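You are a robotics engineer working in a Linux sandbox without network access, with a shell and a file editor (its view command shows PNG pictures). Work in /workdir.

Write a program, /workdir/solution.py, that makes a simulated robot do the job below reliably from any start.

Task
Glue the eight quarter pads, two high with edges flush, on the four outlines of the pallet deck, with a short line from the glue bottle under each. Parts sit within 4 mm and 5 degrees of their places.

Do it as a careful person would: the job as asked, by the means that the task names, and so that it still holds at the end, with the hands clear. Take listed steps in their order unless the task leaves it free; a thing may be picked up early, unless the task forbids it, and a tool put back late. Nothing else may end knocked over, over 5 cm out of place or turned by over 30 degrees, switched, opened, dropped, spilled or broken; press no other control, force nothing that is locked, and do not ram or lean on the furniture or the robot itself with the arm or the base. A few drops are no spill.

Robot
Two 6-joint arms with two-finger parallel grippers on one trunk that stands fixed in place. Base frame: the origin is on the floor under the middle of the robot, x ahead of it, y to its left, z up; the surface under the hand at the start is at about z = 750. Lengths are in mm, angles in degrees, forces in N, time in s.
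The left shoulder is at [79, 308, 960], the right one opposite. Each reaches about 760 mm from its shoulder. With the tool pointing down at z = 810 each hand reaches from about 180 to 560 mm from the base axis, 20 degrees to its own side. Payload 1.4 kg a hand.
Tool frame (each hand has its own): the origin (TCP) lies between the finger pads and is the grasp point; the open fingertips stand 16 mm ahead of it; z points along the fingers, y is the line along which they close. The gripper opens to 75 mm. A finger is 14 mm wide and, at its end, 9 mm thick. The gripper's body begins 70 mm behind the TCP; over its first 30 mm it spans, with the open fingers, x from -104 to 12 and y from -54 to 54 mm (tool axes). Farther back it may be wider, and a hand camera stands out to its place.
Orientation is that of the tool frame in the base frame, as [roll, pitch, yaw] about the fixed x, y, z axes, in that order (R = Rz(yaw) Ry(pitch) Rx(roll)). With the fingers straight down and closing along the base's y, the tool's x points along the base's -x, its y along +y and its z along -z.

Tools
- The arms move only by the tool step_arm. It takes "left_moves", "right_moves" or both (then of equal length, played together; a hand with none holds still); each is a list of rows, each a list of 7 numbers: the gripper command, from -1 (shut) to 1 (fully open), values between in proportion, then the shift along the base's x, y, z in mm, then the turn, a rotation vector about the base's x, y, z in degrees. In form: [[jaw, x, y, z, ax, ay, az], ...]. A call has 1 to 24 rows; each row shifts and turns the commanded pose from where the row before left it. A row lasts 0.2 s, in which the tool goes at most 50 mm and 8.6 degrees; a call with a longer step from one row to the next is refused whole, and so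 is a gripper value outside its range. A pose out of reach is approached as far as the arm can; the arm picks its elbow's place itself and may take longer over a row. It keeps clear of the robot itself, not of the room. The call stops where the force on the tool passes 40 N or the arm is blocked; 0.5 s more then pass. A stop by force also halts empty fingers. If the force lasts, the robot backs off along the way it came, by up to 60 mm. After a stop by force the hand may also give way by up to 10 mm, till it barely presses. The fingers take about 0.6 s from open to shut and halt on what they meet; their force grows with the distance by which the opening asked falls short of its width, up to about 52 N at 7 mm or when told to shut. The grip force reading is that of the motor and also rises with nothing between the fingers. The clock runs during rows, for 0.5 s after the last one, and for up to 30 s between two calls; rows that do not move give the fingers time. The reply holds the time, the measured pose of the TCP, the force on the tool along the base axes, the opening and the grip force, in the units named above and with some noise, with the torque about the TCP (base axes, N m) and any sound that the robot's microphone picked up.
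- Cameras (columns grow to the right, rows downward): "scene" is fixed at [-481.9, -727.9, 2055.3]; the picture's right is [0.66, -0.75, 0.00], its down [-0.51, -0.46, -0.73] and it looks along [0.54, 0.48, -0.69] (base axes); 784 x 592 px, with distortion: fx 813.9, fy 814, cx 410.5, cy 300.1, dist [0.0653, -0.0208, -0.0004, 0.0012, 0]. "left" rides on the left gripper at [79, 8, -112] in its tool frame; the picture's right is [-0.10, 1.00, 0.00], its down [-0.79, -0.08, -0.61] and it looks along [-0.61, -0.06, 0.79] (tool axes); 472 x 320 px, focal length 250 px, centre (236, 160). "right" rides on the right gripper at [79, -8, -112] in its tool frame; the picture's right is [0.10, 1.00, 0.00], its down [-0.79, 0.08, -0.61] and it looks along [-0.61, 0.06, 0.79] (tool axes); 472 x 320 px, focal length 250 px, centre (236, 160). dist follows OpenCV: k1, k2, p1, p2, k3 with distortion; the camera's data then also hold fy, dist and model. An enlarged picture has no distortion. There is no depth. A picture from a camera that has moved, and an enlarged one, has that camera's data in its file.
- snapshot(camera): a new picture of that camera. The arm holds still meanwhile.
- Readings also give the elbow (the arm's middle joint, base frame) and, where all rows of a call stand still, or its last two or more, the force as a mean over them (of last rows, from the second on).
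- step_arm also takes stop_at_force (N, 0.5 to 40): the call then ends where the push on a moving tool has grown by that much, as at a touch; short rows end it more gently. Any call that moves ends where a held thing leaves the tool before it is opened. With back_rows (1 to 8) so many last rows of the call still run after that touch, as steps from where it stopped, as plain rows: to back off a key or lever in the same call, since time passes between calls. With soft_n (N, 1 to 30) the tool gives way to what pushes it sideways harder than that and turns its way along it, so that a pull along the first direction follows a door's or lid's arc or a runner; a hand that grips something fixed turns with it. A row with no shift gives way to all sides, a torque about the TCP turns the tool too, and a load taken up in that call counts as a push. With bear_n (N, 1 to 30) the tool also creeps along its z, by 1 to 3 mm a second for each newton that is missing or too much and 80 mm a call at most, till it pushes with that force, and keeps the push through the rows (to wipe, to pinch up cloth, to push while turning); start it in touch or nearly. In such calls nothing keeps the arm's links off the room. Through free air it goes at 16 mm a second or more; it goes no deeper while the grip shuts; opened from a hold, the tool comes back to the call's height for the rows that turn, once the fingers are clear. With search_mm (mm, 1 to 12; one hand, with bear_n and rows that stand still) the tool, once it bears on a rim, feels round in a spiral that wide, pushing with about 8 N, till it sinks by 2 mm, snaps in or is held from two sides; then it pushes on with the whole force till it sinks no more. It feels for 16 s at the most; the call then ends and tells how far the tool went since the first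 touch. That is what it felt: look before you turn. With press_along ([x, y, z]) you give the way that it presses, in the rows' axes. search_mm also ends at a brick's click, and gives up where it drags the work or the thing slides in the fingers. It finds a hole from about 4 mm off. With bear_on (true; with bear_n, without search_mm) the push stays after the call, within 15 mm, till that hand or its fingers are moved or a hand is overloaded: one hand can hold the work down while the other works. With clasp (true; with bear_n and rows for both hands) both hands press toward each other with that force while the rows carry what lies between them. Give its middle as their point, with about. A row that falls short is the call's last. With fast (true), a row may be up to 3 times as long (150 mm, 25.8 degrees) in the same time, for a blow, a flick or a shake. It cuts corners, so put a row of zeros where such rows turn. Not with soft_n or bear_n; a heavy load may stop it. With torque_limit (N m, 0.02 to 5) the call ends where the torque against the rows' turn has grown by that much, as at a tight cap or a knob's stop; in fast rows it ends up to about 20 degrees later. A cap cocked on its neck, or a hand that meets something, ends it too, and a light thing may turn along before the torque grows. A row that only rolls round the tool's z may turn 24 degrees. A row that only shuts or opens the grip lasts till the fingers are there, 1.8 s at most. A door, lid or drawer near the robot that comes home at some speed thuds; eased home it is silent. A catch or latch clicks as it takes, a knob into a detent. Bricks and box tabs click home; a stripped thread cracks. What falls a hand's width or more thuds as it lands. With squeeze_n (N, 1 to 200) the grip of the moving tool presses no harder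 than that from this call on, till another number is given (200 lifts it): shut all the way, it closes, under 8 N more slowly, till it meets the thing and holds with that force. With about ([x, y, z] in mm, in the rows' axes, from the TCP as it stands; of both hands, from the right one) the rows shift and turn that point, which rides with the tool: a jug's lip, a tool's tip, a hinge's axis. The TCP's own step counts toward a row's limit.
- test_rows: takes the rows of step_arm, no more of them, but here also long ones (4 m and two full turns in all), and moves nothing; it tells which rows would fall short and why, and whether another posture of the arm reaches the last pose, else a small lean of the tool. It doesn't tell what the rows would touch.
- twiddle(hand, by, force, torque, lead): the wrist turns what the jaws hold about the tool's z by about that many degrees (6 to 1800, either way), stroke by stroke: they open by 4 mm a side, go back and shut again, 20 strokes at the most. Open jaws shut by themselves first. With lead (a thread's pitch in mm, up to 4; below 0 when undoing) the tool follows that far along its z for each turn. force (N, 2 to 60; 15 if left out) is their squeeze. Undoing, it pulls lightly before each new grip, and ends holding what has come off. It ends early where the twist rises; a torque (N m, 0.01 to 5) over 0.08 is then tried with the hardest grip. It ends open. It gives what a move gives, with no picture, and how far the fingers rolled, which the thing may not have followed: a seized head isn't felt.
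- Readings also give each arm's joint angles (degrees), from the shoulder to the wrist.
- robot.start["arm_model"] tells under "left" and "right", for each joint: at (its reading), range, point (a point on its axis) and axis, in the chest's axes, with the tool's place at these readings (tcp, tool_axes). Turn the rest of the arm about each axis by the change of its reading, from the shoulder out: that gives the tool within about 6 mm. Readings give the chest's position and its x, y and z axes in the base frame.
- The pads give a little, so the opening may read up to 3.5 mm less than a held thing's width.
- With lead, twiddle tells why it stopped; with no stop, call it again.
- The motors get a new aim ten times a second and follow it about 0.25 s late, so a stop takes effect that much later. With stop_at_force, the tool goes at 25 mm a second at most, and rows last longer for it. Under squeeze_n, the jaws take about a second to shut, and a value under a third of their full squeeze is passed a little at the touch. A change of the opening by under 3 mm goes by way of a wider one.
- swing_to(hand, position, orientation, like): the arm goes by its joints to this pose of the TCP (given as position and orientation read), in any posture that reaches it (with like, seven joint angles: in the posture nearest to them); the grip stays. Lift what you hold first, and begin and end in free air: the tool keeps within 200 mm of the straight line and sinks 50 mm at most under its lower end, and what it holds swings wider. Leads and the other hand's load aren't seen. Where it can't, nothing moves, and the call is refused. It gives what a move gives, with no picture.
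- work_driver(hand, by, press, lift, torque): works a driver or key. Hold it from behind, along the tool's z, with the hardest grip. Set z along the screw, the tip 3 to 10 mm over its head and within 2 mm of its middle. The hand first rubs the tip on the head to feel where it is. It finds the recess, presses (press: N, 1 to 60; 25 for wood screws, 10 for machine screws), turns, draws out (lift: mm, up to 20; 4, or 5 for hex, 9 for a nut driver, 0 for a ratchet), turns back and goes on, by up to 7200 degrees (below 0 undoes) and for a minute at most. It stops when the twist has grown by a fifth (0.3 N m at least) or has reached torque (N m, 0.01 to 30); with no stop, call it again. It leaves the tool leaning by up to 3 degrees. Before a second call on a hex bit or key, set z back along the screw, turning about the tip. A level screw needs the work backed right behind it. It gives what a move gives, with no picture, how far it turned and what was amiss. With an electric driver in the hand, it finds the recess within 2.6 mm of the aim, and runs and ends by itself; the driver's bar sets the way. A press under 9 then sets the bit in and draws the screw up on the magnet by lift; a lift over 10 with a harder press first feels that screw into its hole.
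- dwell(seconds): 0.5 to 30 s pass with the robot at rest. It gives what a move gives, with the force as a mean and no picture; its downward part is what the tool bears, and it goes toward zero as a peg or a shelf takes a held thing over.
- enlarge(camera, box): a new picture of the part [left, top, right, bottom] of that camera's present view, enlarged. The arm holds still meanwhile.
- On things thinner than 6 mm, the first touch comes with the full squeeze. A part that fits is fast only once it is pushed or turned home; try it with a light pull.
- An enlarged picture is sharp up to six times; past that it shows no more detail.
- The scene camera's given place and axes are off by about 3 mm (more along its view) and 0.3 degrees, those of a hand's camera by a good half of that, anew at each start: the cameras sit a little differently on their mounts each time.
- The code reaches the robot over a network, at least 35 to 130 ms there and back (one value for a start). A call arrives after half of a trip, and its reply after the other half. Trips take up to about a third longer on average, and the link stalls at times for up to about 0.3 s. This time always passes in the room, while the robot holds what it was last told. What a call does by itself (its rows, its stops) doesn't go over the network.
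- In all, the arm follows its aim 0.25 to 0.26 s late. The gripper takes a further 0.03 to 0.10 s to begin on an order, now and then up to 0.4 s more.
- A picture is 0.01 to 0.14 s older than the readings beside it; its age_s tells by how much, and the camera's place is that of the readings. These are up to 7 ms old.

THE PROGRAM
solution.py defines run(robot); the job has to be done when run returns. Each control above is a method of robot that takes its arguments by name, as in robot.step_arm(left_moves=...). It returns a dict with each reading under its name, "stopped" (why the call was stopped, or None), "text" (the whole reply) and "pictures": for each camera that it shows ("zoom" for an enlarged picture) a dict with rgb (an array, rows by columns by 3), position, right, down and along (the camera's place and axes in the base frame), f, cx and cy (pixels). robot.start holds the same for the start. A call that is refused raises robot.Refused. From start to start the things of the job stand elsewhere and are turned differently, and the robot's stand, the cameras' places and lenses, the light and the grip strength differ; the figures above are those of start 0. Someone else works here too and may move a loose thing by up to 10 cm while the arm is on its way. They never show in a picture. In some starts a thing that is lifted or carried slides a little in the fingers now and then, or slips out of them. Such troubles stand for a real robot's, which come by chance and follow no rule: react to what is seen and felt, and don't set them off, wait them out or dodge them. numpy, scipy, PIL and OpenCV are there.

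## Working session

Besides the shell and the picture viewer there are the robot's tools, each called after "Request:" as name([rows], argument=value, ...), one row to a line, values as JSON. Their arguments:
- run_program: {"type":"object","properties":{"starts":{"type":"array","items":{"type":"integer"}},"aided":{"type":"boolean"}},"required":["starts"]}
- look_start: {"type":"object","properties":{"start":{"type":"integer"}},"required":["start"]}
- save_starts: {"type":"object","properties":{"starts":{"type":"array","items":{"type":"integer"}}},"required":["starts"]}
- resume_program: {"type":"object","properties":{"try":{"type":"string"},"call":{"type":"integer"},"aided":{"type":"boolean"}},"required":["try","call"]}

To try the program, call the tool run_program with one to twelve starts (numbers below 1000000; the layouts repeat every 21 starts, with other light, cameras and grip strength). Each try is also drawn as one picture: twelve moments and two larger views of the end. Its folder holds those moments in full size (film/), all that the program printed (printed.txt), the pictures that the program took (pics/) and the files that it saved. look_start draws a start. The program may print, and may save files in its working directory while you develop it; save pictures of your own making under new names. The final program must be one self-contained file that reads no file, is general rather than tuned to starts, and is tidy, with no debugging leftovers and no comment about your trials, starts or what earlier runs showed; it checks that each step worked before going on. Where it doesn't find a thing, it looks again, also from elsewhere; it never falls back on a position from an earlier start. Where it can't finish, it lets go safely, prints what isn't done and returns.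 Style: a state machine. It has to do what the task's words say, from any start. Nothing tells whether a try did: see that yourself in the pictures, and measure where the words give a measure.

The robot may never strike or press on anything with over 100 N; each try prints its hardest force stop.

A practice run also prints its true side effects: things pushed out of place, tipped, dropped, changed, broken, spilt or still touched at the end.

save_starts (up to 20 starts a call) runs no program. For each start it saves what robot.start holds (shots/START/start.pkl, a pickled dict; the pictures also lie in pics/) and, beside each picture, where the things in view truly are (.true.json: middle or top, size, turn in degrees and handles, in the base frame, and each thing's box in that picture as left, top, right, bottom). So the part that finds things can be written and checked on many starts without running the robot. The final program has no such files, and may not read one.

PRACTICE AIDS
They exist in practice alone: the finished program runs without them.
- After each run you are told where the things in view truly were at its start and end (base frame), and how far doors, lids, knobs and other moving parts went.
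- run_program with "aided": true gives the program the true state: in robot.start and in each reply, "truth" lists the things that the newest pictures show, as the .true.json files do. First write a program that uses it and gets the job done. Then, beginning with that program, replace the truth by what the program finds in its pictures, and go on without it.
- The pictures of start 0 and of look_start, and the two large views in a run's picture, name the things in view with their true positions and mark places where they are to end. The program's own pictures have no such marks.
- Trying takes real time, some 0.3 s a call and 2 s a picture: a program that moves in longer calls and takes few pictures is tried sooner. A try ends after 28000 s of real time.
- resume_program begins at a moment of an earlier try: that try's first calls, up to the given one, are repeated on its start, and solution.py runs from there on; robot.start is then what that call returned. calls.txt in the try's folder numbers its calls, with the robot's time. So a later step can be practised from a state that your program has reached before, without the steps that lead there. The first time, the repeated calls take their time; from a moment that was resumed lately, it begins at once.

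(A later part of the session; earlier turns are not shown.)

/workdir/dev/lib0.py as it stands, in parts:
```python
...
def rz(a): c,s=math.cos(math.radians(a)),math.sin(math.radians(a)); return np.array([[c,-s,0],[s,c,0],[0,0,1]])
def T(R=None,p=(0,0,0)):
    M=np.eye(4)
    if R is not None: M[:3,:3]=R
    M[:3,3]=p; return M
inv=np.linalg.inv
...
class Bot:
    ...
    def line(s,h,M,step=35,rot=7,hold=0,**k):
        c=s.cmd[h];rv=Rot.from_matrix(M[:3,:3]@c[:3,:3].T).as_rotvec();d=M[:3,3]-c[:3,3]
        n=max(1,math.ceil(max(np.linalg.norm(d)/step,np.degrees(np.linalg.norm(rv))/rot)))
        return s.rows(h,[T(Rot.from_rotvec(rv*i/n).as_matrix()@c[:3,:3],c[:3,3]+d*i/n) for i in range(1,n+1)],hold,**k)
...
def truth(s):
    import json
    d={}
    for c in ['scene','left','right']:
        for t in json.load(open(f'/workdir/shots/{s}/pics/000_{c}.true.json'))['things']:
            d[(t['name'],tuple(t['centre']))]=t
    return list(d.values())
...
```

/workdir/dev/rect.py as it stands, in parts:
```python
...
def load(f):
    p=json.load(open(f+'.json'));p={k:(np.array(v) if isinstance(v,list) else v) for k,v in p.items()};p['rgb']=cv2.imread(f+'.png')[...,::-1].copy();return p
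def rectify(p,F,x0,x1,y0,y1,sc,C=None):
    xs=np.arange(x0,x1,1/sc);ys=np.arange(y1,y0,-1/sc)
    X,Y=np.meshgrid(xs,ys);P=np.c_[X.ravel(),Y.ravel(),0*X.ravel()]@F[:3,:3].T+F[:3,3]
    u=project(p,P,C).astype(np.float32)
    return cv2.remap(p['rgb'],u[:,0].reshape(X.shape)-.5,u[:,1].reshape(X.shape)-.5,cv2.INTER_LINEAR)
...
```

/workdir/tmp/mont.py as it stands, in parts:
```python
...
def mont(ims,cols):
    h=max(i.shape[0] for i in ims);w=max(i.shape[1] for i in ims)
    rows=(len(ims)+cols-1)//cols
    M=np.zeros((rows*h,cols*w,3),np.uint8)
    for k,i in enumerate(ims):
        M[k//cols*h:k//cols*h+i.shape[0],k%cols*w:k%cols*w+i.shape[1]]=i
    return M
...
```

View /workdir/tmp/m.png

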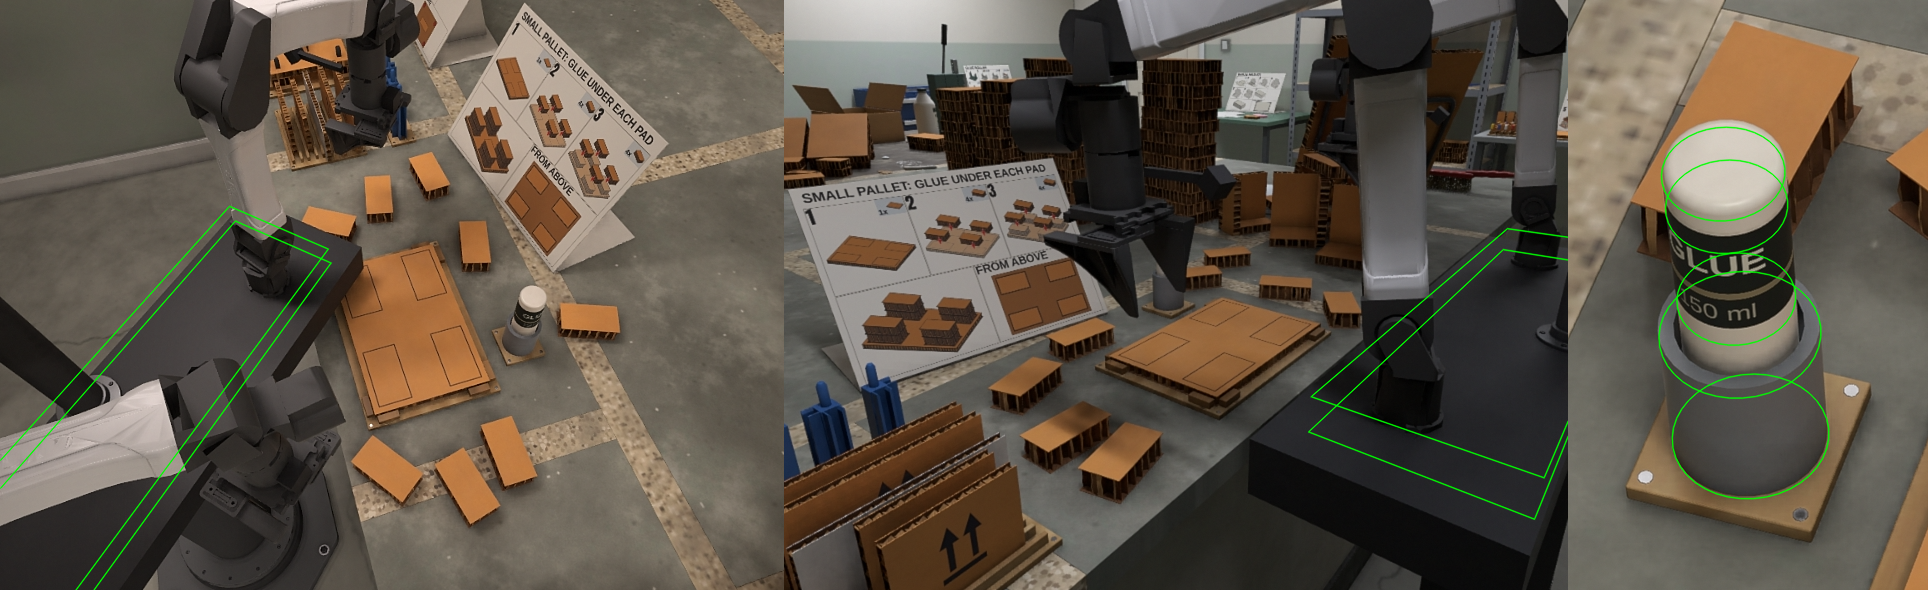

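```bash
cd /workdir; ls; ls runs dev tmp; cat dev/lib0.py
```

```text
dev
pics
runs
shots
solution.py
start0
tmp
dev:
__pycache__
an1.pkl
an1.py
an2.py
an3.py
an4.py
an5.py
lib0.py
reach.py
rect.py
vis0.py

runs:
002_start1
003_start1
004_start1
005_start1
005_start14
006_start1
007_start1
008_start1
009_start1
010_start1
011_start1
012_start1

tmp:
005_start1.png
005_start14.png
kin0.py
last.sh
m.png
m2.png
mont.py
import numpy as np, pickle, time, math
from scipy.spatial.transform import Rotation as Rot
np.set_printoptions(precision=2,suppress=True,linewidth=170)
SIDE={'left':1,'right':-1}
LO=np.array([-148,-88,2,-88,2,-118.]);HI=np.array([173,118,175,88,178,118.])
def rx(a): c,s=math.cos(math.radians(a)),math.sin(math.radians(a)); return np.array([[1,0,0],[0,c,-s],[0,s,c]])
def ry(a): c,s=math.cos(math.radians(a)),math.sin(math.radians(a)); return np.array([[c,0,s],[0,1,0],[-s,0,c]])
def rz(a): c,s=math.cos(math.radians(a)),math.sin(math.radians(a)); return np.array([[c,-s,0],[s,c,0],[0,0,1]])
def T(R=None,p=(0,0,0)):
    M=np.eye(4)
    if R is not None: M[:3,:3]=R
    M[:3,3]=p; return M
inv=np.linalg.inv
DOWN=np.diag([-1.,1,-1])
def fk(h,q,pts=False):
    s=SIDE[h]
    R=rz(-s*q[0]);p=np.array([60,300*s,960.])+R@[20,0,0];P=[p]
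    R=R@ry(q[1]);p=p+R@[0,0,264];P.append(p)
    R=R@ry(q[2]-90);p=p+R@[245,0,60];P.append(p)
    R=R@ry(q[3]-90);p=p+R@[0,0,-74];P.append(p)
    R=R@rx(s*(q[4]-90))@rz(s*q[5])@DOWN;p=p+R@[44,0,166.3];P.append(p)
    return (T(R,p),P) if pts else T(R,p)
FA=math.hypot(245,60);FB=math.degrees(math.atan2(60,245))
def ik(h,M):
    s=SIDE[h];R=M[:3,:3]
    W=M[:3,3]-R@[44,0,166.3]-[60,300*s,960]
    az=math.degrees(math.atan2(W[1],W[0]))
    Rl=rz(-az)@R@DOWN
    b,a,c=Rot.from_matrix(Rl).as_euler('YXZ',degrees=True)
    u=math.hypot(W[0],W[1])-20+74*math.sin(math.radians(b));v=W[2]+74*math.cos(math.radians(b))
    d=math.hypot(u,v)
    if d>=264+FA or d<30: return None
    al=math.degrees(math.acos((264**2+d*d-FA*FA)/(2*264*d)))
    inner=math.degrees(math.acos((264**2+FA*FA-d*d)/(2*264*FA)))
    q2=math.degrees(math.atan2(u,v))-al
    q3=180-inner+FB
    q4=b-q2-(q3-90)+90
    return np.array([-s*az,q2,q3,q4,90+s*a,s*c])
def margin(q):
    if q is None: return -99
    lo=LO.copy();lo[2]=FB
    return min((q-lo).min(),(HI-q).min())
def pose(r,h): return T(Rot.from_euler('xyz',r[h+'_orientation'],degrees=True).as_matrix(),r[h+'_position'])
def joints(r,h): return np.delete(np.array(r[h+'_joint angles']),2)
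def tool(p,az,tilt=0,roll=0):
    """fingers lean towards heading az by tilt; camera on the opposite side"""
    return T(rz(az)@ry(-tilt)@rx(roll)@DOWN,p)
def campose(p): return T(np.array([p['right'],p['down'],p['along']]).T,p['position'])
class Bot:
    def __init__(s,robot):
        s.rb=robot;s.r=robot.start;s.log=[('start',{},robot.start)]
        s.cmd={h:pose(s.r,h) for h in SIDE};s.jaw={h:(1. if s.r[h+'_gripper_width']>70 else -1.) for h in SIDE}
    def call(s,name,**k):
        r=getattr(s.rb,name)(**k)
        if 'time_s' in r: s.r=r
        s.log.append((name,k,r));return r
    def save(s): pickle.dump(s.log,open('log.pkl','wb'))
    def rows(s,h,poses,hold=0,**k):
        out=[];c=s.cmd[h]
        for M in poses:
            d=np.r_[M[:3,3]-c[:3,3],Rot.from_matrix(M[:3,:3]@c[:3,:3].T).as_rotvec(degrees=True)];c=M
            n=max(1,math.ceil(max(np.linalg.norm(d[:3])/48,np.linalg.norm(d[3:])/8.3)));out+=[[s.jaw[h],*(d/n)]]*n
        out+=[[s.jaw[h],0,0,0,0,0,0]]*hold
        for i in range(0,len(out),24):
            r=s.call('step_arm',**{h+'_moves':[[float(x) for x in o] for o in out[i:i+24]]},**k)
            if r['stopped']:
                print('STOP',r['stopped']);s.cmd[h]=pose(r,h);return r
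        s.cmd[h]=c;return r
    def line(s,h,M,step=35,rot=7,hold=0,**k):
        c=s.cmd[h];rv=Rot.from_matrix(M[:3,:3]@c[:3,:3].T).as_rotvec();d=M[:3,3]-c[:3,3]
        n=max(1,math.ceil(max(np.linalg.norm(d)/step,np.degrees(np.linalg.norm(rv))/rot)))
        return s.rows(h,[T(Rot.from_rotvec(rv*i/n).as_matrix()@c[:3,:3],c[:3,3]+d*i/n) for i in range(1,n+1)],hold,**k)
    def shift(s,h,d,**k): return s.line(h,T(None,d)@s.cmd[h],**k)
    def grip(s,h,j,**k):
        s.jaw[h]=j;return s.rows(h,[],hold=2,**k)
    def snap(s,c): return s.call('snapshot',camera=c)['pictures'][c]
    def zoom(s,c,box): return s.call('enlarge',camera=c,box=[int(b) for b in box])['pictures']['zoom']
    def zoom_at(s,c,P,w=120):
        p=s.rb.start['pictures']['scene'];u=project(p,np.array([P]))[0]
        return s.zoom(c,[max(0,u[0]-w/2),max(0,u[1]-w*.375),min(784,u[0]+w/2),min(592,u[1]+w*.375)])
    def show(s,h,tag=''):
        r=s.r;print(tag,r['time_s'],np.array(r[h+'_position']),'err',pose(r,h)[:3,3]-s.cmd[h][:3,3],'F',r.get(h+'_mean force',r[h+'_force']),'w',r[h+'_gripper_width'],r[h+'_grip_force'],joints(r,h))
def project(p,X,C=None):
    C=campose(p) if C is None else C
    x=(np.asarray(X)-C[:3,3])@C[:3,:3];u=x[:,0]/x[:,2];v=x[:,1]/x[:,2]
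    if 'dist' in p:
        k1,k2,p1,p2,k3=p['dist'];r=u*u+v*v;f=1+k1*r+k2*r*r+k3*r**3
        u,v=u*f+2*p1*u*v+p2*(r+2*u*u),v*f+p1*(r+2*v*v)+2*p2*u*v
    return np.c_[u*p['f']+p['cx'],v*p.get('fy',p['f'])+p['cy']]
def truth(s):
    import json
    d={}
    for c in ['scene','left','right']:
        for t in json.load(open(f'/workdir/shots/{s}/pics/000_{c}.true.json'))['things']:
            d[(t['name'],tuple(t['centre']))]=t
    return list(d.values())
DB=np.array([.25,.75,.55,.35,.3,.35]);KP=np.array([80,80,80,10,10,10.])
def jac(h,q,pt=np.zeros(3)):
    f=lambda q:(fk(h,q)@np.r_[pt,1])[:3]
    return np.array([(f(q+np.eye(6)[j]*.01)-f(q))/np.radians(.01) for j in range(6)]).T/1000
def bias(h,q,F,pt=np.zeros(3)): return np.degrees(jac(h,q,pt).T@np.array(F,float)/KP)
def glide(b,h,M,F=(0,0,0),pt=np.zeros(3),step=6,hold=1,start=None,**k):
    """straight line with friction and load feed-forward; F is the force that the hand exerts"""
    c=pose(b.r,h) if start is None else start;rv=Rot.from_matrix(M[:3,:3]@c[:3,:3].T).as_rotvec();d=M[:3,3]-c[:3,3]
    n=max(1,math.ceil(max(np.linalg.norm(d)/step,np.degrees(np.linalg.norm(rv))/(step/5))))
    qs=[ik(h,T(Rot.from_rotvec(rv*i/n).as_matrix()@c[:3,:3],c[:3,3]+d*i/n)) for i in range(n+1)]
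    out=[fk(h,qs[i]+bias(h,qs[i],F,pt)+DB*np.tanh((qs[i]-qs[i-1])/.05)) for i in range(1,n+1)]
    r=b.rows(h,out,hold,**k)
    if 'out of reach' in r['text']: print('SHORT',[l for l in r['text'].split('\n') if 'out of reach' in l]);b.cmd[h]=pose(r,h)
    e=pose(r,h);print('   glide',r['time_s'],'err',e[:3,3]-M[:3,3],'qerr',ik(h,e)-qs[-1],'F',r[h+'_force'],'w',r[h+'_gripper_width'])
    return r
def seen(r,name): return [(t['centre'],t['yaw'],t['tilt']) for t in r.get('truth',[]) if name in t['name']]
```

```bash
cd /workdir; cat dev/vis0.py; cat dev/rect.py; cat tmp/mont.py; cat tmp/last.sh; cat solution.py
```

```text
from lib0 import *
import cv2
from scipy.ndimage import map_coordinates
def rect_pts(c,hx,hy,step=5,gap=3):
    P=[];D=[]
    for (ax,h,o) in ((0,hx,hy),(1,hy,hx)):
        t=np.linspace(-h+gap,h-gap,max(2,int(2*h/step)))
        for s in (-1,1):
            p=np.zeros((len(t),3));p[:,ax]=t;p[:,1-ax]=s*o;n=np.zeros((len(t),3));n[:,1-ax]=s
            P.append(p+c);D.append(n)
    return np.vstack(P),np.vstack(D)
SPOTS=[(x*88,y*61.5,0) for x in(-1,1) for y in(-1,1)]
OP,ON=(np.vstack(a) for a in zip(*[rect_pts(np.array(c),51.5,28) for c in SPOTS]))
def app(M,P): return P@M[:3,:3].T+M[:3,3]
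def twist(x): return T(Rot.from_rotvec(x[3:],degrees=True).as_matrix(),x[:3])
def samp(im,u): return map_coordinates(im,[u[...,1]-.5,u[...,0]-.5],order=1,mode='nearest')
def ridge_map(rgb):
    f=rgb.astype(np.float32)+4;L=cv2.GaussianBlur(np.log(f[...,0]),(0,0),.7)
    k=cv2.getStructuringElement(cv2.MORPH_ELLIPSE,(7,7))
    bh=cv2.morphologyEx(L,cv2.MORPH_BLACKHAT,k)
    m=cv2.medianBlur(rgb,9).astype(np.float32)+4
    org=(np.log(m[...,0]/m[...,2])>.5)&(m[...,0]>70)
    return (bh>.06)&org,L,org
def fit_deck(p,F,C0,search=True,dbg=None):
    rm,L,org=ridge_map(p['rgb']);H,W=L.shape
    P=app(F,OP);N=ON@F[:3,:3].T
    C=C0
    if search:
        sm=np.exp(-(cv2.distanceTransform((~rm).astype(np.uint8),cv2.DIST_L2,3)/3)**2);sm=sm-cv2.blur(sm,(25,25))
        best=(-1,None)
        for a in np.arange(-8,8.1,1.):
          for b in np.arange(-8,8.1,1.):
            for c in np.arange(-6,6.1,2.):
                Cc=C0@twist(np.array([0,0,0,a,b,c]));u=project(p,P,Cc).astype(int)
                ok=(u[:,0]>=0)&(u[:,0]<W)&(u[:,1]>=0)&(u[:,1]<H)
                s=sm[u[ok,1],u[ok,0]].sum()
                if s>best[0]: best=(s,Cc)
        C=best[1]
    for w in (12,12,8,5,3,2,2):
        u=project(p,P,C);t=project(p,P+np.cross(N,F[:3,2]),C)-u;t/=np.linalg.norm(t,axis=1)[:,None];n=np.c_[-t[:,1],t[:,0]]
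        s=np.arange(-w-3,w+3.1,.5);U=u[:,None]+s[None,:,None]*n[:,None]
        I=sum(samp(L,U+k*t[:,None]) for k in(-1.5,0,1.5))/3;O=samp(org.astype(float),U)
        r=(np.minimum(I[:,:-10],I[:,10:])-I[:,5:-5])*(O[:,5:-5]>.5)
        k=r[:,1:-1].argmax(1)+1;i=np.arange(len(k));I5=I[:,5:-5]
        den=I5[i,k-1]+I5[i,k+1]-2*I5[i,k];d=s[k+5]+.5*np.clip(.5*(I5[i,k-1]-I5[i,k+1])/np.maximum(den,1e-5),-1,1)
        ok=(r[i,k]>.04)&(u[:,0]>3)&(u[:,0]<W-3)&(u[:,1]>3)&(u[:,1]<H-3)&((P-C[:3,3])@C[:3,2]>20)
        m=(u+d[:,None]*n)[ok];nn=n[ok];PP=P[ok]
        for it in range(4):
            f=lambda x:((project(p,PP,C@twist(x))-m)*nn).sum(1)
            e=f(np.zeros(6));J=np.array([(f(np.eye(6)[j]*.01)-e)/.01 for j in range(6)]).T
            wt=1/(1+(e/(w/4))**2)
            Hh=J.T@(J*wt[:,None])+np.eye(6)*.01
            C=C@twist(-np.linalg.solve(Hh,J.T@(e*wt)))
    if dbg is not None:
        im=p['rgb'][...,::-1].copy()
        for q in project(p,P,C0): cv2.circle(im,(int(q[0]),int(q[1])),0,(255,0,0))
        for q in project(p,P,C): cv2.circle(im,(int(q[0]),int(q[1])),0,(0,255,0))
        dbg.append(im)
    return C,int((abs(e)<.7).sum()),float(np.median(abs(e))),np.sqrt(np.diag(inv(Hh)))*.3
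from lib0 import *
import cv2,json
def load(f):
    p=json.load(open(f+'.json'));p={k:(np.array(v) if isinstance(v,list) else v) for k,v in p.items()};p['rgb']=cv2.imread(f+'.png')[...,::-1].copy();return p
def rectify(p,F,x0,x1,y0,y1,sc,C=None):
    xs=np.arange(x0,x1,1/sc);ys=np.arange(y1,y0,-1/sc)
    X,Y=np.meshgrid(xs,ys);P=np.c_[X.ravel(),Y.ravel(),0*X.ravel()]@F[:3,:3].T+F[:3,3]
    u=project(p,P,C).astype(np.float32)
    return cv2.remap(p['rgb'],u[:,0].reshape(X.shape)-.5,u[:,1].reshape(X.shape)-.5,cv2.INTER_LINEAR)
if __name__=='__main__':
    p=load('/workdir/runs/003_start1/pics/003_zoom')
    F=T(rz(-90),[415,120,773])
    im=rectify(p,F,-180,180,-130,130,4)
    g=im[...,0].astype(float)
    def prof(a,o,sgn):
        d=np.gradient(a);pk=[i for i in range(2,len(a)-2) if abs(d[i])>2.0 and abs(d[i])>=abs(d[i-1]) and abs(d[i])>abs(d[i+1])]
        print([(float(o+sgn*i/4),round(float(d[i]),1)) for i in pk])
    prof(g[int((130-70)*4):int((130-60)*4)].mean(0),-180,1)
    prof(g[:,int((180+90)*4):int((180+100)*4)].mean(1),130,-1)
    cv2.imwrite('../tmp/m.png',cv2.resize(im[...,::-1],None,fx=.6,fy=.6,interpolation=cv2.INTER_AREA))
import cv2,numpy as np,sys
def mont(ims,cols):
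    h=max(i.shape[0] for i in ims);w=max(i.shape[1] for i in ims)
    rows=(len(ims)+cols-1)//cols
    M=np.zeros((rows*h,cols*w,3),np.uint8)
    for k,i in enumerate(ims):
        M[k//cols*h:k//cols*h+i.shape[0],k%cols*w:k%cols*w+i.shape[1]]=i
    return M
if __name__=='__main__':
    out=sys.argv[1];cols=int(sys.argv[2]);sc=float(sys.argv[3])
    ims=[]
    for f in sys.argv[4:]:
        i=cv2.imread(f);i=cv2.resize(i,None,fx=sc,fy=sc,interpolation=cv2.INTER_AREA if sc<1 else cv2.INTER_CUBIC)
        cv2.putText(i,f[-28:],(3,12),0,0.4,(0,255,255),1)
        ims.append(i)
    cv2.imwrite(out,mont(ims,cols))
#!/bin/bash
# montage of the newest run's pictures: last.sh cols [first]
d=$(ls -d /workdir/runs/* | tail -1)
python3 - "$d" "$1" "${2:-1}" "${3:-9999}" <<'P'
import sys,glob,cv2,os
sys.path.insert(0,'/workdir/tmp');from mont import mont
ims=[]
for f in sorted(glob.glob(sys.argv[1]+'/pics/*.png'),key=lambda f:int(os.path.basename(f).split('_')[0])):
    if int(sys.argv[3])<=int(os.path.basename(f).split('_')[0])<=int(sys.argv[4]):
        i=cv2.imread(f);s=320/i.shape[0];i=cv2.resize(i,None,fx=s,fy=s,interpolation=cv2.INTER_AREA);cv2.putText(i,os.path.basename(f),(3,12),0,.4,(0,255,255));ims.append(i)
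cv2.imwrite('/workdir/tmp/m.png',mont(ims,int(sys.argv[2])))
P
import sys; sys.path.insert(0,'/workdir/dev')
from lib0 import *
def run(robot):
    b=Bot(robot);h='left';b.cmd[h]=tool([430,150,960],-27,0)
    def g(M,**k):
        import io,contextlib
        with contextlib.redirect_stdout(io.StringIO()): return glide(b,h,M,**k)
    def tell(tag,xy):
        b.snap(h);r=b.log[-1][2]
        print(tag,b.r['time_s'],[p for p in seen(r,'pad') if np.hypot(p[0][0]-xy[0],p[0][1]-xy[1])<40],[(t['centre'],t['tilt']) for t in r['truth'] if 'deck' in t['name']])
    def until(t):
        while b.r['time_s']<t-.6: b.call('dwell',seconds=float(min(30,t-b.r['time_s'])))
    def put(p,yaw,xy,t,F):
        g(tool([p[0],p[1],880],yaw),step=35);g(tool([p[0],p[1],815],yaw),step=20)
        g(tool([p[0],p[1],771],yaw),step=10);b.grip(h,-1,squeeze_n=25);b.grip(h,-1)
        g(tool([p[0],p[1],870],yaw),step=25)
        S=lambda z:tool([xy[0],xy[1],794+z],-90)
        g(S(70),step=30);b.snap(h);g(S(25),step=15);until(t-3);g(S(6),step=6)
        g(S(-3),step=4);print('touch',b.r['time_s']);g(S(-3),F=(0,0,-F),hold=4);g(S(-2));b.grip(h,1)
        g(S(80),step=15)
    def test(xy):
        S=lambda z:tool([xy[0],xy[1],794+z],-90)
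        g(S(80),step=25);g(S(-1),step=12);b.grip(h,-1);b.grip(h,-1)
        g(S(7),step=3,hold=3);tell('lift',xy)
        g(S(-2),step=4);b.grip(h,1);g(S(80),step=15)
    B,D,C=(476.5,208),(353.5,208),(353.5,32)
    put((299,409),-85,C,53+280,4)
    put((377,374),-86,B,64+320,4)
    put((497,416),-65,D,73+400,4)
    until(520)
    for s in (D,B,C): test(s)
    b.save()
```

View /workdir/start0/pics/000_scene.png

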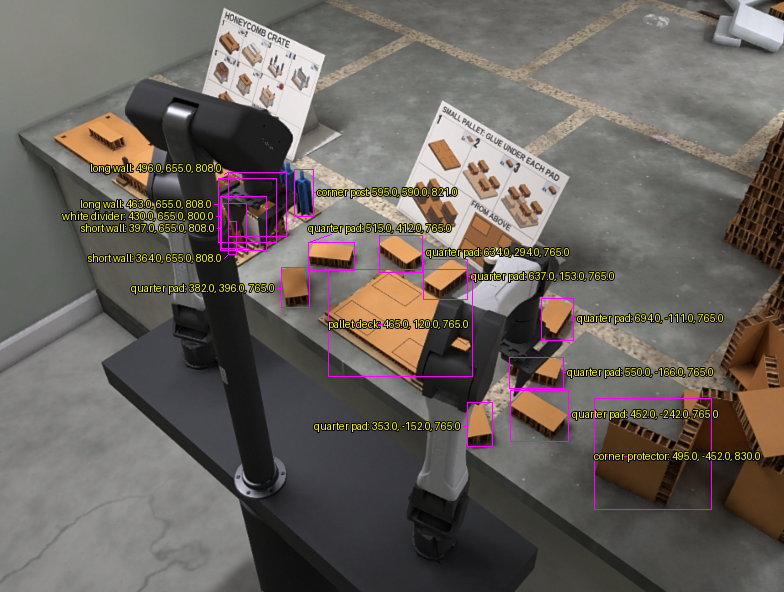

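```bash
cd /workdir; python3 - <<'P'
import sys; sys.path.insert(0,'dev')
from lib0 import *
import json
for s in range(20):
    t=truth(s)
    print(s,[ (x['name'][:4],[int(v) for v in x['centre'][:2]],int(x['yaw'])) for x in t if 'deck' in x['name'] or 'bottle'==x['name'][-6:]], [tuple([int(v) for v in x['centre'][:2]]+[int(x['yaw'])]) for x in t if 'pad' in x['name']])
print(json.dumps(truth(0))[:3500])
P
```

```text
0 [('pall', [465, 120], -90)] [(353, -152, 53), (382, 396, -126), (452, -242, 92), (637, 153, 180), (550, -166, -70), (515, 412, 123), (694, -111, 11), (634, 294, 85)]
1 [('pall', [415, 120], -90)] [(310, -164, -19), (299, 409, -85), (423, -177, -88), (377, 374, -86), (534, -126, -118), (619, 269, -87), (637, -94, 86), (497, 416, 115)]
2 [('pall', [415, 170], -90)] [(310, -187, 136), (307, 505, 40), (423, -108, -85), (425, 451, -105), (502, -101, -88), (607, 195, -67), (614, -50, -172), (601, 424, 33)]
3 [('pall', [465, 120], -90)] [(351, -212, -87), (382, 452, 118), (442, -180, 107), (662, 191, 65), (541, -122, -88), (507, 480, 81), (704, -144, 78), (667, 486, 31)]
4 [('pall', [315, 414], -45), ('foam', [506, 477], -45)] [(646, 306, 137), (23, 619, -43), (547, 155, -82), (88, 496, -90), (434, 128, -52), (215, 758, 5), (640, 438, -29), (478, 603, 97)]
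5 [('pall', [415, 220], -90)] [(326, -95, -95), (301, 478, -55), (405, -49, -92), (405, 458, -96), (500, -33, -114), (492, 491, -79), (687, 4, 171), (616, 464, -96)]
6 [('pall', [415, 170], -90)] [(283, -62, -94), (312, 444, -119), (438, -122, -61), (414, 444, -90), (649, -170, 66), (498, 528, -80), (686, -8, -103), (599, 462, -89)]
7 [('pall', [315, 343], -45), ('foam', [506, 406], -45)] [(422, 112, 148), (48, 481, 149), (593, 127, -141), (104, 554, -39), (553, 241, -36), (260, 598, 7), (560, 526, -37), (385, 554, -138)]
8 [] [(360, -286, 21), (357, 260, 56), (465, -266, -85), (493, 265, -118), (561, -244, -70), (620, 282, -137), (676, -210, 131), (651, 114, -14)]
9 [('pall', [279, 378], -45)] [(374, 134, 170), (39, 506, -167), (493, 167, -32), (93, 613, -58), (528, 245, -45), (316, 593, -61), (564, 532, 23), (156, 717, -41)]
10 [] [(394, -283, -179), (382, 416, 89), (482, -171, -178), (475, 370, -101), (552, -271, 1), (656, 320, -102), (648, -140, 175), (673, 116, -145)]
11 [] [(319, -272, -99), (329, 371, 99), (422, -178, -89), (420, 310, -84), (524, -165, -93), (603, 236, -66), (687, -168, -95), (572, 372, -59)]
12 [] [(402, -309, 160), (433, 403, -75), (389, -188, 88), (548, 300, -40), (577, -231, -134), (668, 345, 107), (759, -145, -148), (666, 95, -73)]
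13 [('pall', [415, 120], -90)] [(389, -256, 164), (323, 408, 98), (364, -111, 63), (411, 394, -92), (604, -227, 29), (493, 389, -84), (609, -66, -87), (508, 489, 1)]
14 [('pall', [415, 70], -90), ('foam', [595, -20], -90)] [(323, -153, -108), (331, 416, 67), (448, -265, 111), (352, 291, -39), (643, -300, 150), (457, 436, -138), (606, -184, 36), (637, 361, -53)]
15 [('pall', [415, 220], -90)] [(315, -100, -73), (332, 525, -94), (404, -106, -83), (602, 599, -87), (489, -144, -95), (495, 486, -9), (650, -89, 124), (644, 388, -116)]
16 [('pall', [465, 20], -90)] [(353, -215, -91), (366, 278, -2), (421, -339, 91), (461, 376, -88), (498, -217, 81), (587, 333, 114), (643, -226, -108), (629, 195, -84)]
17 [('pall', [415, 170], -90)] [(481, -167, 11), (351, 396, 174), (729, 87, 25), (362, 524, -128), (342, -93, 26), (587, 322, -74), (595, -189, 88), (530, 495, -170)]
18 [('foam', [595, 30], -90), ('pall', [415, 120], -90)] [(312, -137, -106), (321, 442, -88), (426, -181, -88), (410, 347, -80), (504, -161, -85), (654, 143, 121), (724, -8, -96), (524, 458, 9)]
19 [('pall', [415, 120], -90)] [(321, -128, 124), (327, 440, -78), (455, -162, 26), (417, 443, -91), (656, -252, -126), (555, 392, -76), (631, -102, -126), (603, 243, -97)]
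[{"name": "quarter pad", "centre": [353.0, -152.0, 765.0], "size": [100.0, 53.0, 30.0], "yaw": 53.0, "tilt": 0, "foot_top_z": [750.0, 780.0], "box": [241, 28, 323, 116]}, {"name": "quarter pad", "centre": [382.0, 396.0, 765.0], "size": [100.0, 53.0, 30.0], "yaw": -126.0, "tilt": 0, "foot_top_z": [750.0, 780.0]}, {"name": "quarter pad", "centre": [452.0, -242.0, 765.0], "size": [100.0, 53.0, 30.0], "yaw": 92.0, "tilt": 0, "foot_top_z": [750.0, 780.0], "box": [175, 109, 245, 153]}, {"name": "quarter pad", "centre": [637.0, 153.0, 765.0], "size": [100.0, 53.0, 30.0], "yaw": 180.0, "tilt": 0, "foot_top_z": [750.0, 780.0], "box": [374, 197, 417, 232]}, {"name": "quarter pad", "centre": [550.0, -166.0, 765.0], "size": [100.0, 53.0, 30.0], "yaw": -70.0, "tilt": 0, "foot_top_z": [750.0, 780.0], "box": [219, 158, 280, 200]}, {"name": "quarter pad", "centre": [515.0, 412.0, 765.0], "size": [100.0, 53.0, 30.0], "yaw": 123.0, "tilt": 0, "foot_top_z": [750.0, 780.0]}, {"name": "quarter pad", "centre": [694.0, -111.0, 765.0], "size": [100.0, 53.0, 30.0], "yaw": 11.0, "tilt": 0, "foot_top_z": [750.0, 780.0], "box": [251, 206, 278, 246]}, {"name": "quarter pad", "centre": [634.0, 294.0, 765.0], "size": [100.0, 53.0, 30.0], "yaw": 85.0, "tilt": 0, "foot_top_z": [750.0, 780.0], "box": [418, 205, 472, 235]}, {"name": "short wall", "centre": [364.0, 655.0, 808.0], "size": [123.0, 10.0, 100.0], "yaw": -90.0, "tilt": 0, "foot_top_z": [758.0, 857.0]}, {"name": "short wall", "centre": [397.0, 655.0, 808.0], "size": [123.0, 10.0, 100.0], "yaw": -90.0, "tilt": 0, "foot_top_z": [758.0, 857.0]}, {"name": "white divider", "centre": [430.0, 655.0, 800.0], "size": [196.0, 10.0, 85.0], "yaw": -90.0, "tilt": 0, "foot_top_z": [758.0, 843.0]}, {"name": "corner protector", "centre": [495.0, -452.0, 830.0],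 "size": [135.0, 135.0, 160.0], "yaw": 10.0, "tilt": 0, "foot_top_z": [750.0, 910.0], "box": [0, 96, 132, 252]}, {"name": "long wall", "centre": [463.0, 655.0, 808.0], "size": [189.0, 10.0, 100.0], "yaw": -90.0, "tilt": 0, "foot_top_z": [758.0, 857.0]}, {"name": "long wall", "centre": [496.0, 655.0, 808.0], "size": [189.0, 10.0, 100.0], "yaw": -90.0, "tilt": 0, "foot_top_z": [758.0, 857.0]}, {"name": "corner post", "centre": [595.0, 590.0, 821.0], "size": [31.0, 31.0, 127.0], "yaw": 180.0, "tilt": 0, "foot_top_z": [758.0, 885.0]}, {"name": "pallet deck", "centre": [465.0, 120.0, 765.0], "size": [300.0, 200.0, 15.0], "yaw": -90.0, "tilt": 0, "foot_top_z": [758.0, 773.0], "box": [327, 91, 472, 202]}]
```

```bash
cd /workdir; cat dev/an5.py; echo ------; cat dev/an2.py | head -60; echo -----; cat dev/reach.py | head -60
```

```text
from vis0 import *
from rect import load,rectify
import sys; sys.path.insert(0,'../tmp'); from mont import mont
def back(p,u,z):
    C=campose(p);x=cv2.undistortPoints(np.array([[u]],float),np.array([[p['f'],0,p['cx']],[0,p.get('fy',p['f']),p['cy']],[0,0,1]]),p.get('dist',np.zeros(5)))[0,0]
    d=C[:3,:3]@np.r_[x,1];return C[:3,3]+d*(z-C[2,3])/d[2]
p0=load('../shots/0/pics/000_scene');p1=load('../shots/1/pics/000_scene')
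for z in(880,890,900,910):
    print(z,[back(p0,u,z)[:2] for u in((537,549),(102,359))],[back(p1,u,z)[:2] for u in((544,512),(735,543),(762,119),(632,97))])
ims=[]
def box(im,p,lo,hi):
    for z in (lo[2],hi[2]):
        q=project(p,np.array([[lo[0],lo[1],z],[hi[0],lo[1],z],[hi[0],hi[1],z],[lo[0],hi[1],z]]));cv2.polylines(im,[(q*16).astype(np.int32)],True,(0,255,0),1,cv2.LINE_AA,4)
for s in(9,19):
    p=load(f'../shots/{s}/pics/000_scene');im=p['rgb'][...,::-1].copy();box(im,p,(-70,-380,853),(130,380,893));ims.append(im)
p=load('../runs/003_start1/pics/002_zoom');im=p['rgb'][...,::-1].copy()
a=np.linspace(0,6.283,40)
for r,z in((21,905),(21,888),(21,838),(29,818),(29,758)):
    q=project(p,np.c_[595+5.5+r*np.cos(a),30+.5+r*np.sin(a),z+0*a]);cv2.polylines(im,[(q*16).astype(np.int32)],True,(0,255,0),1,cv2.LINE_AA,4)
ims.append(im[:,200:560])
cv2.imwrite('../tmp/m.png',np.hstack([i[:590] for i in ims]))
------
from vis0 import *
from scipy.optimize import least_squares
out=pickle.load(open('an1.pkl','rb'))
def tau(q):
    M,P=fk('left',q,True);u=rz(-q[0])[:,0];r=[p@u for p in P]
    m=[((r[0]+r[1])/2,1.4),((r[1]+r[2])/2,1.0),(r[3],.8),((r[3]+r[4])/2,.7)]
    t=lambda j,k:sum((x-r[j])*w for x,w in m[k:])/100
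    return np.array([0,t(0,0),t(1,1),t(2,2),(M[:3,2]@rz(-q[0])[:,1])*.6,0])
for run,data in out.items():
    data=[d for d in data if np.linalg.norm(d[1][:3,3]-d[2][:3,3])<20]
    for mode in range(3):
        def res(x):
            o=[]
            for q,M,Mt,n,sd,X in data:
                q2=ik('left',M)
                Mp=fk('left',q2+x[:6]+x[12:18]*tau(q2)*(mode>1))@twist(x[6:12]*(mode>0))
                o+=[*(Mp[:3,3]-Mt[:3,3]),*(3*Rot.from_matrix(Mp[:3,:3]@Mt[:3,:3].T).as_rotvec(degrees=True))]
            return np.r_[o,x*np.r_[[.3]*6,[.5]*3,[4]*3,[1]*6]]
        s=least_squares(res,np.zeros(18));e=s.fun[:-18].reshape(-1,6)/[1,1,1,3,3,3]
        print(run,mode,s.x,'rms',e.std(0))
    print(np.c_[e,np.diff([d[0][0] for d in data],prepend=0)][:12])
-----
from lib0 import *
st=pickle.load(open('/workdir/shots/4/start.pkl','rb'))
for h in SIDE:
    print(fk(h,joints(st,h))[:3,3],st[h+'_position'],ik(h,pose(st,h)),joints(st,h))
for s in range(20):
    out=[]
    for t in truth(s):
        if t['name']!='quarter pad': continue
        c=np.array(t['centre']);best=None
        for tilt in [0,10,-10,20,-20,30,-30,40,-40,50,-50]:
            for h in SIDE:
                for az in (t['yaw'],t['yaw']+180):
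                    for off in (0,-25,25):
                        q=ik(h,tool(c+rz(az)@[off,0,5],az,tilt))
                        if margin(q)>4 and q[2]>FB+15 and best is None: best=(h[0],tilt,off)
        if best is None or best[1]!=0:
            h=min(SIDE,key=lambda h:np.hypot(c[0]-60,c[1]-300*SIDE[h]))
            d=c[:2]-[60,300*SIDE[h]];rel=(t['yaw']-np.degrees(np.arctan2(d[1],d[0]))+90)%180-90
            out.append((int(np.linalg.norm(d)),int(rel),best))
    print(s,out)
```

```bash
cd /workdir; python3 - <<'P'
import sys; sys.path.insert(0,'dev')
from lib0 import *
import json,collections
D={8:(465,20,-90),10:(465,120,-90),11:(415,70,-90),12:(465,70,-90)}
acc=collections.defaultdict(list)
for s in range(20):
    t=truth(s)
    d=[x for x in t if 'deck' in x['name']]
    if not d: 
        print(s,[(x['name'],x['centre']) for x in t if 'pad' not in x['name']][:4]);continue
    F=T(rz(d[0]['yaw']),d[0]['centre'][:2]+[0])
    for x in t:
        c=(inv(F)@np.r_[x['centre'],1])[:3]
        acc[x['name']].append((s,tuple(int(round(v)) for v in c),int(x['yaw']-d[0]['yaw']),tuple(x['size'])))
for k,v in acc.items():
    if 'pad' in k:
        a=np.array([x[1] for x in v]);print(k,a.min(0),a.max(0));continue
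    u=collections.defaultdict(list)
    for s,c,y,z in v: u[(tuple(int(round(a/4)*4) for a in c),y%360,z)].append(s)
    print(k)
    for kk,ss in u.items(): print('    ',kk,ss)
P
```

```text
8 [('short wall', [364.0, 555.0, 808.0]), ('short wall', [397.0, 555.0, 808.0]), ('white divider', [430.0, 555.0, 800.0]), ('long wall', [463.0, 555.0, 808.0])]
10 [('short wall', [364.0, 605.0, 808.0]), ('short wall', [397.0, 605.0, 808.0]), ('white divider', [430.0, 605.0, 800.0]), ('long wall', [463.0, 605.0, 808.0])]
11 [('short wall', [314.0, 605.0, 808.0]), ('short wall', [347.0, 605.0, 808.0]), ('white divider', [380.0, 605.0, 800.0]), ('long wall', [413.0, 605.0, 808.0])]
12 [('short wall', [364.0, 605.0, 808.0]), ('short wall', [397.0, 605.0, 808.0]), ('white divider', [430.0, 605.0, 800.0]), ('long wall', [463.0, 605.0, 808.0])]
quarter pad [-379 -132  765] [376 314 765]
short wall
     ((-536, -100, 808), 0, (123.0, 10.0, 100.0)) [0, 1, 2, 3, 4, 5, 6, 9, 13, 15, 16, 17, 18, 19]
     ((-536, -68, 808), 0, (123.0, 10.0, 100.0)) [0, 1, 2, 3, 4, 5, 6, 9, 13, 15, 16, 17, 18, 19]
white divider
     ((-536, -36, 800), 0, (196.0, 10.0, 85.0)) [0, 1, 2, 3, 4, 5, 6, 9, 13, 15, 16, 17, 18, 19]
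corner protector
     ((572, 32, 832), 100, (135.0, 135.0, 160.0)) [0, 1, 2, 3, 5, 6, 13, 14, 15, 17, 19]
     ((636, 208, 832), 119, (135.0, 135.0, 160.0)) [14, 15]
long wall
     ((-536, 0, 808), 0, (189.0, 10.0, 100.0)) [0, 1, 2, 3, 4, 5, 6, 9, 13, 15, 16, 17, 18, 19]
     ((-536, 32, 808), 0, (189.0, 10.0, 100.0)) [0, 1, 2, 3, 4, 5, 6, 9, 13, 15, 16, 17, 18, 19]
corner post
     ((-472, 128, 820), 270, (31.0, 31.0, 127.0)) [0, 1, 2, 3, 4, 5, 6, 9, 13, 16, 17, 18, 19]
     ((-528, 128, 820), 180, (31.0, 31.0, 127.0)) [9, 16]
pallet deck
     ((0, 0, 764), 0, (300.0, 200.0, 15.0)) [0, 1, 2, 3, 4, 5, 6, 7, 9, 13, 14, 15, 16, 17, 18, 19]
foam-tipped glue bottle
     ((92, 180, 840), 0, (42.0, 42.0, 142.0)) [4, 7]
     ((88, 180, 840), 0, (42.0, 42.0, 142.0)) [14, 18]
leaflet
     ((-244, 376, 884), 358, (420.0, 193.0, 265.0)) [7]
```

```bash
cd /workdir; cat > dev/layouts.py <<'P'
from lib0 import *
D={8:(465,20,-90),10:(465,70,-90),11:(415,70,-90),12:(465,70,-90)}
def deck(s):
    s%=21
    d=[x for x in truth(s) if 'deck' in x['name']]
    x,y,a=D[s] if s in D else (*d[0]['centre'][:2],d[0]['yaw'])
    return T(rz(a),[x,y,773])
def pads(s): return [T(rz(x['yaw']),x['centre']) for x in truth(s%21) if x['name']=='quarter pad']
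P
cd dev; python3 - <<'P'
from layouts import *
from rect import *
import sys; sys.path.insert(0,'../tmp'); from mont import mont
ims=[]
for s in (0,3,12,17,18,4):
    p=load(f'../shots/{s}/pics/000_scene');F=deck(s).copy();F[2,3]=750
    sc=.42
    im=rectify(p,F,-750,750,-330,520,sc)[...,::-1].copy()
    for x in range(-700,701,100): cv2.line(im,(int((x+750)*sc),0),(int((x+750)*sc),8),(0,255,255))
    for y in range(-300,501,100): cv2.line(im,(0,int((520-y)*sc)),(1000,int((520-y)*sc)),(0,255,255) if y else (0,0,255))
    cv2.putText(im,str(s),(5,25),0,.7,(0,0,255),2)
    ims.append(im)
cv2.imwrite('../tmp/m.png',mont(ims,2))
P
```

```text
(no output)
```

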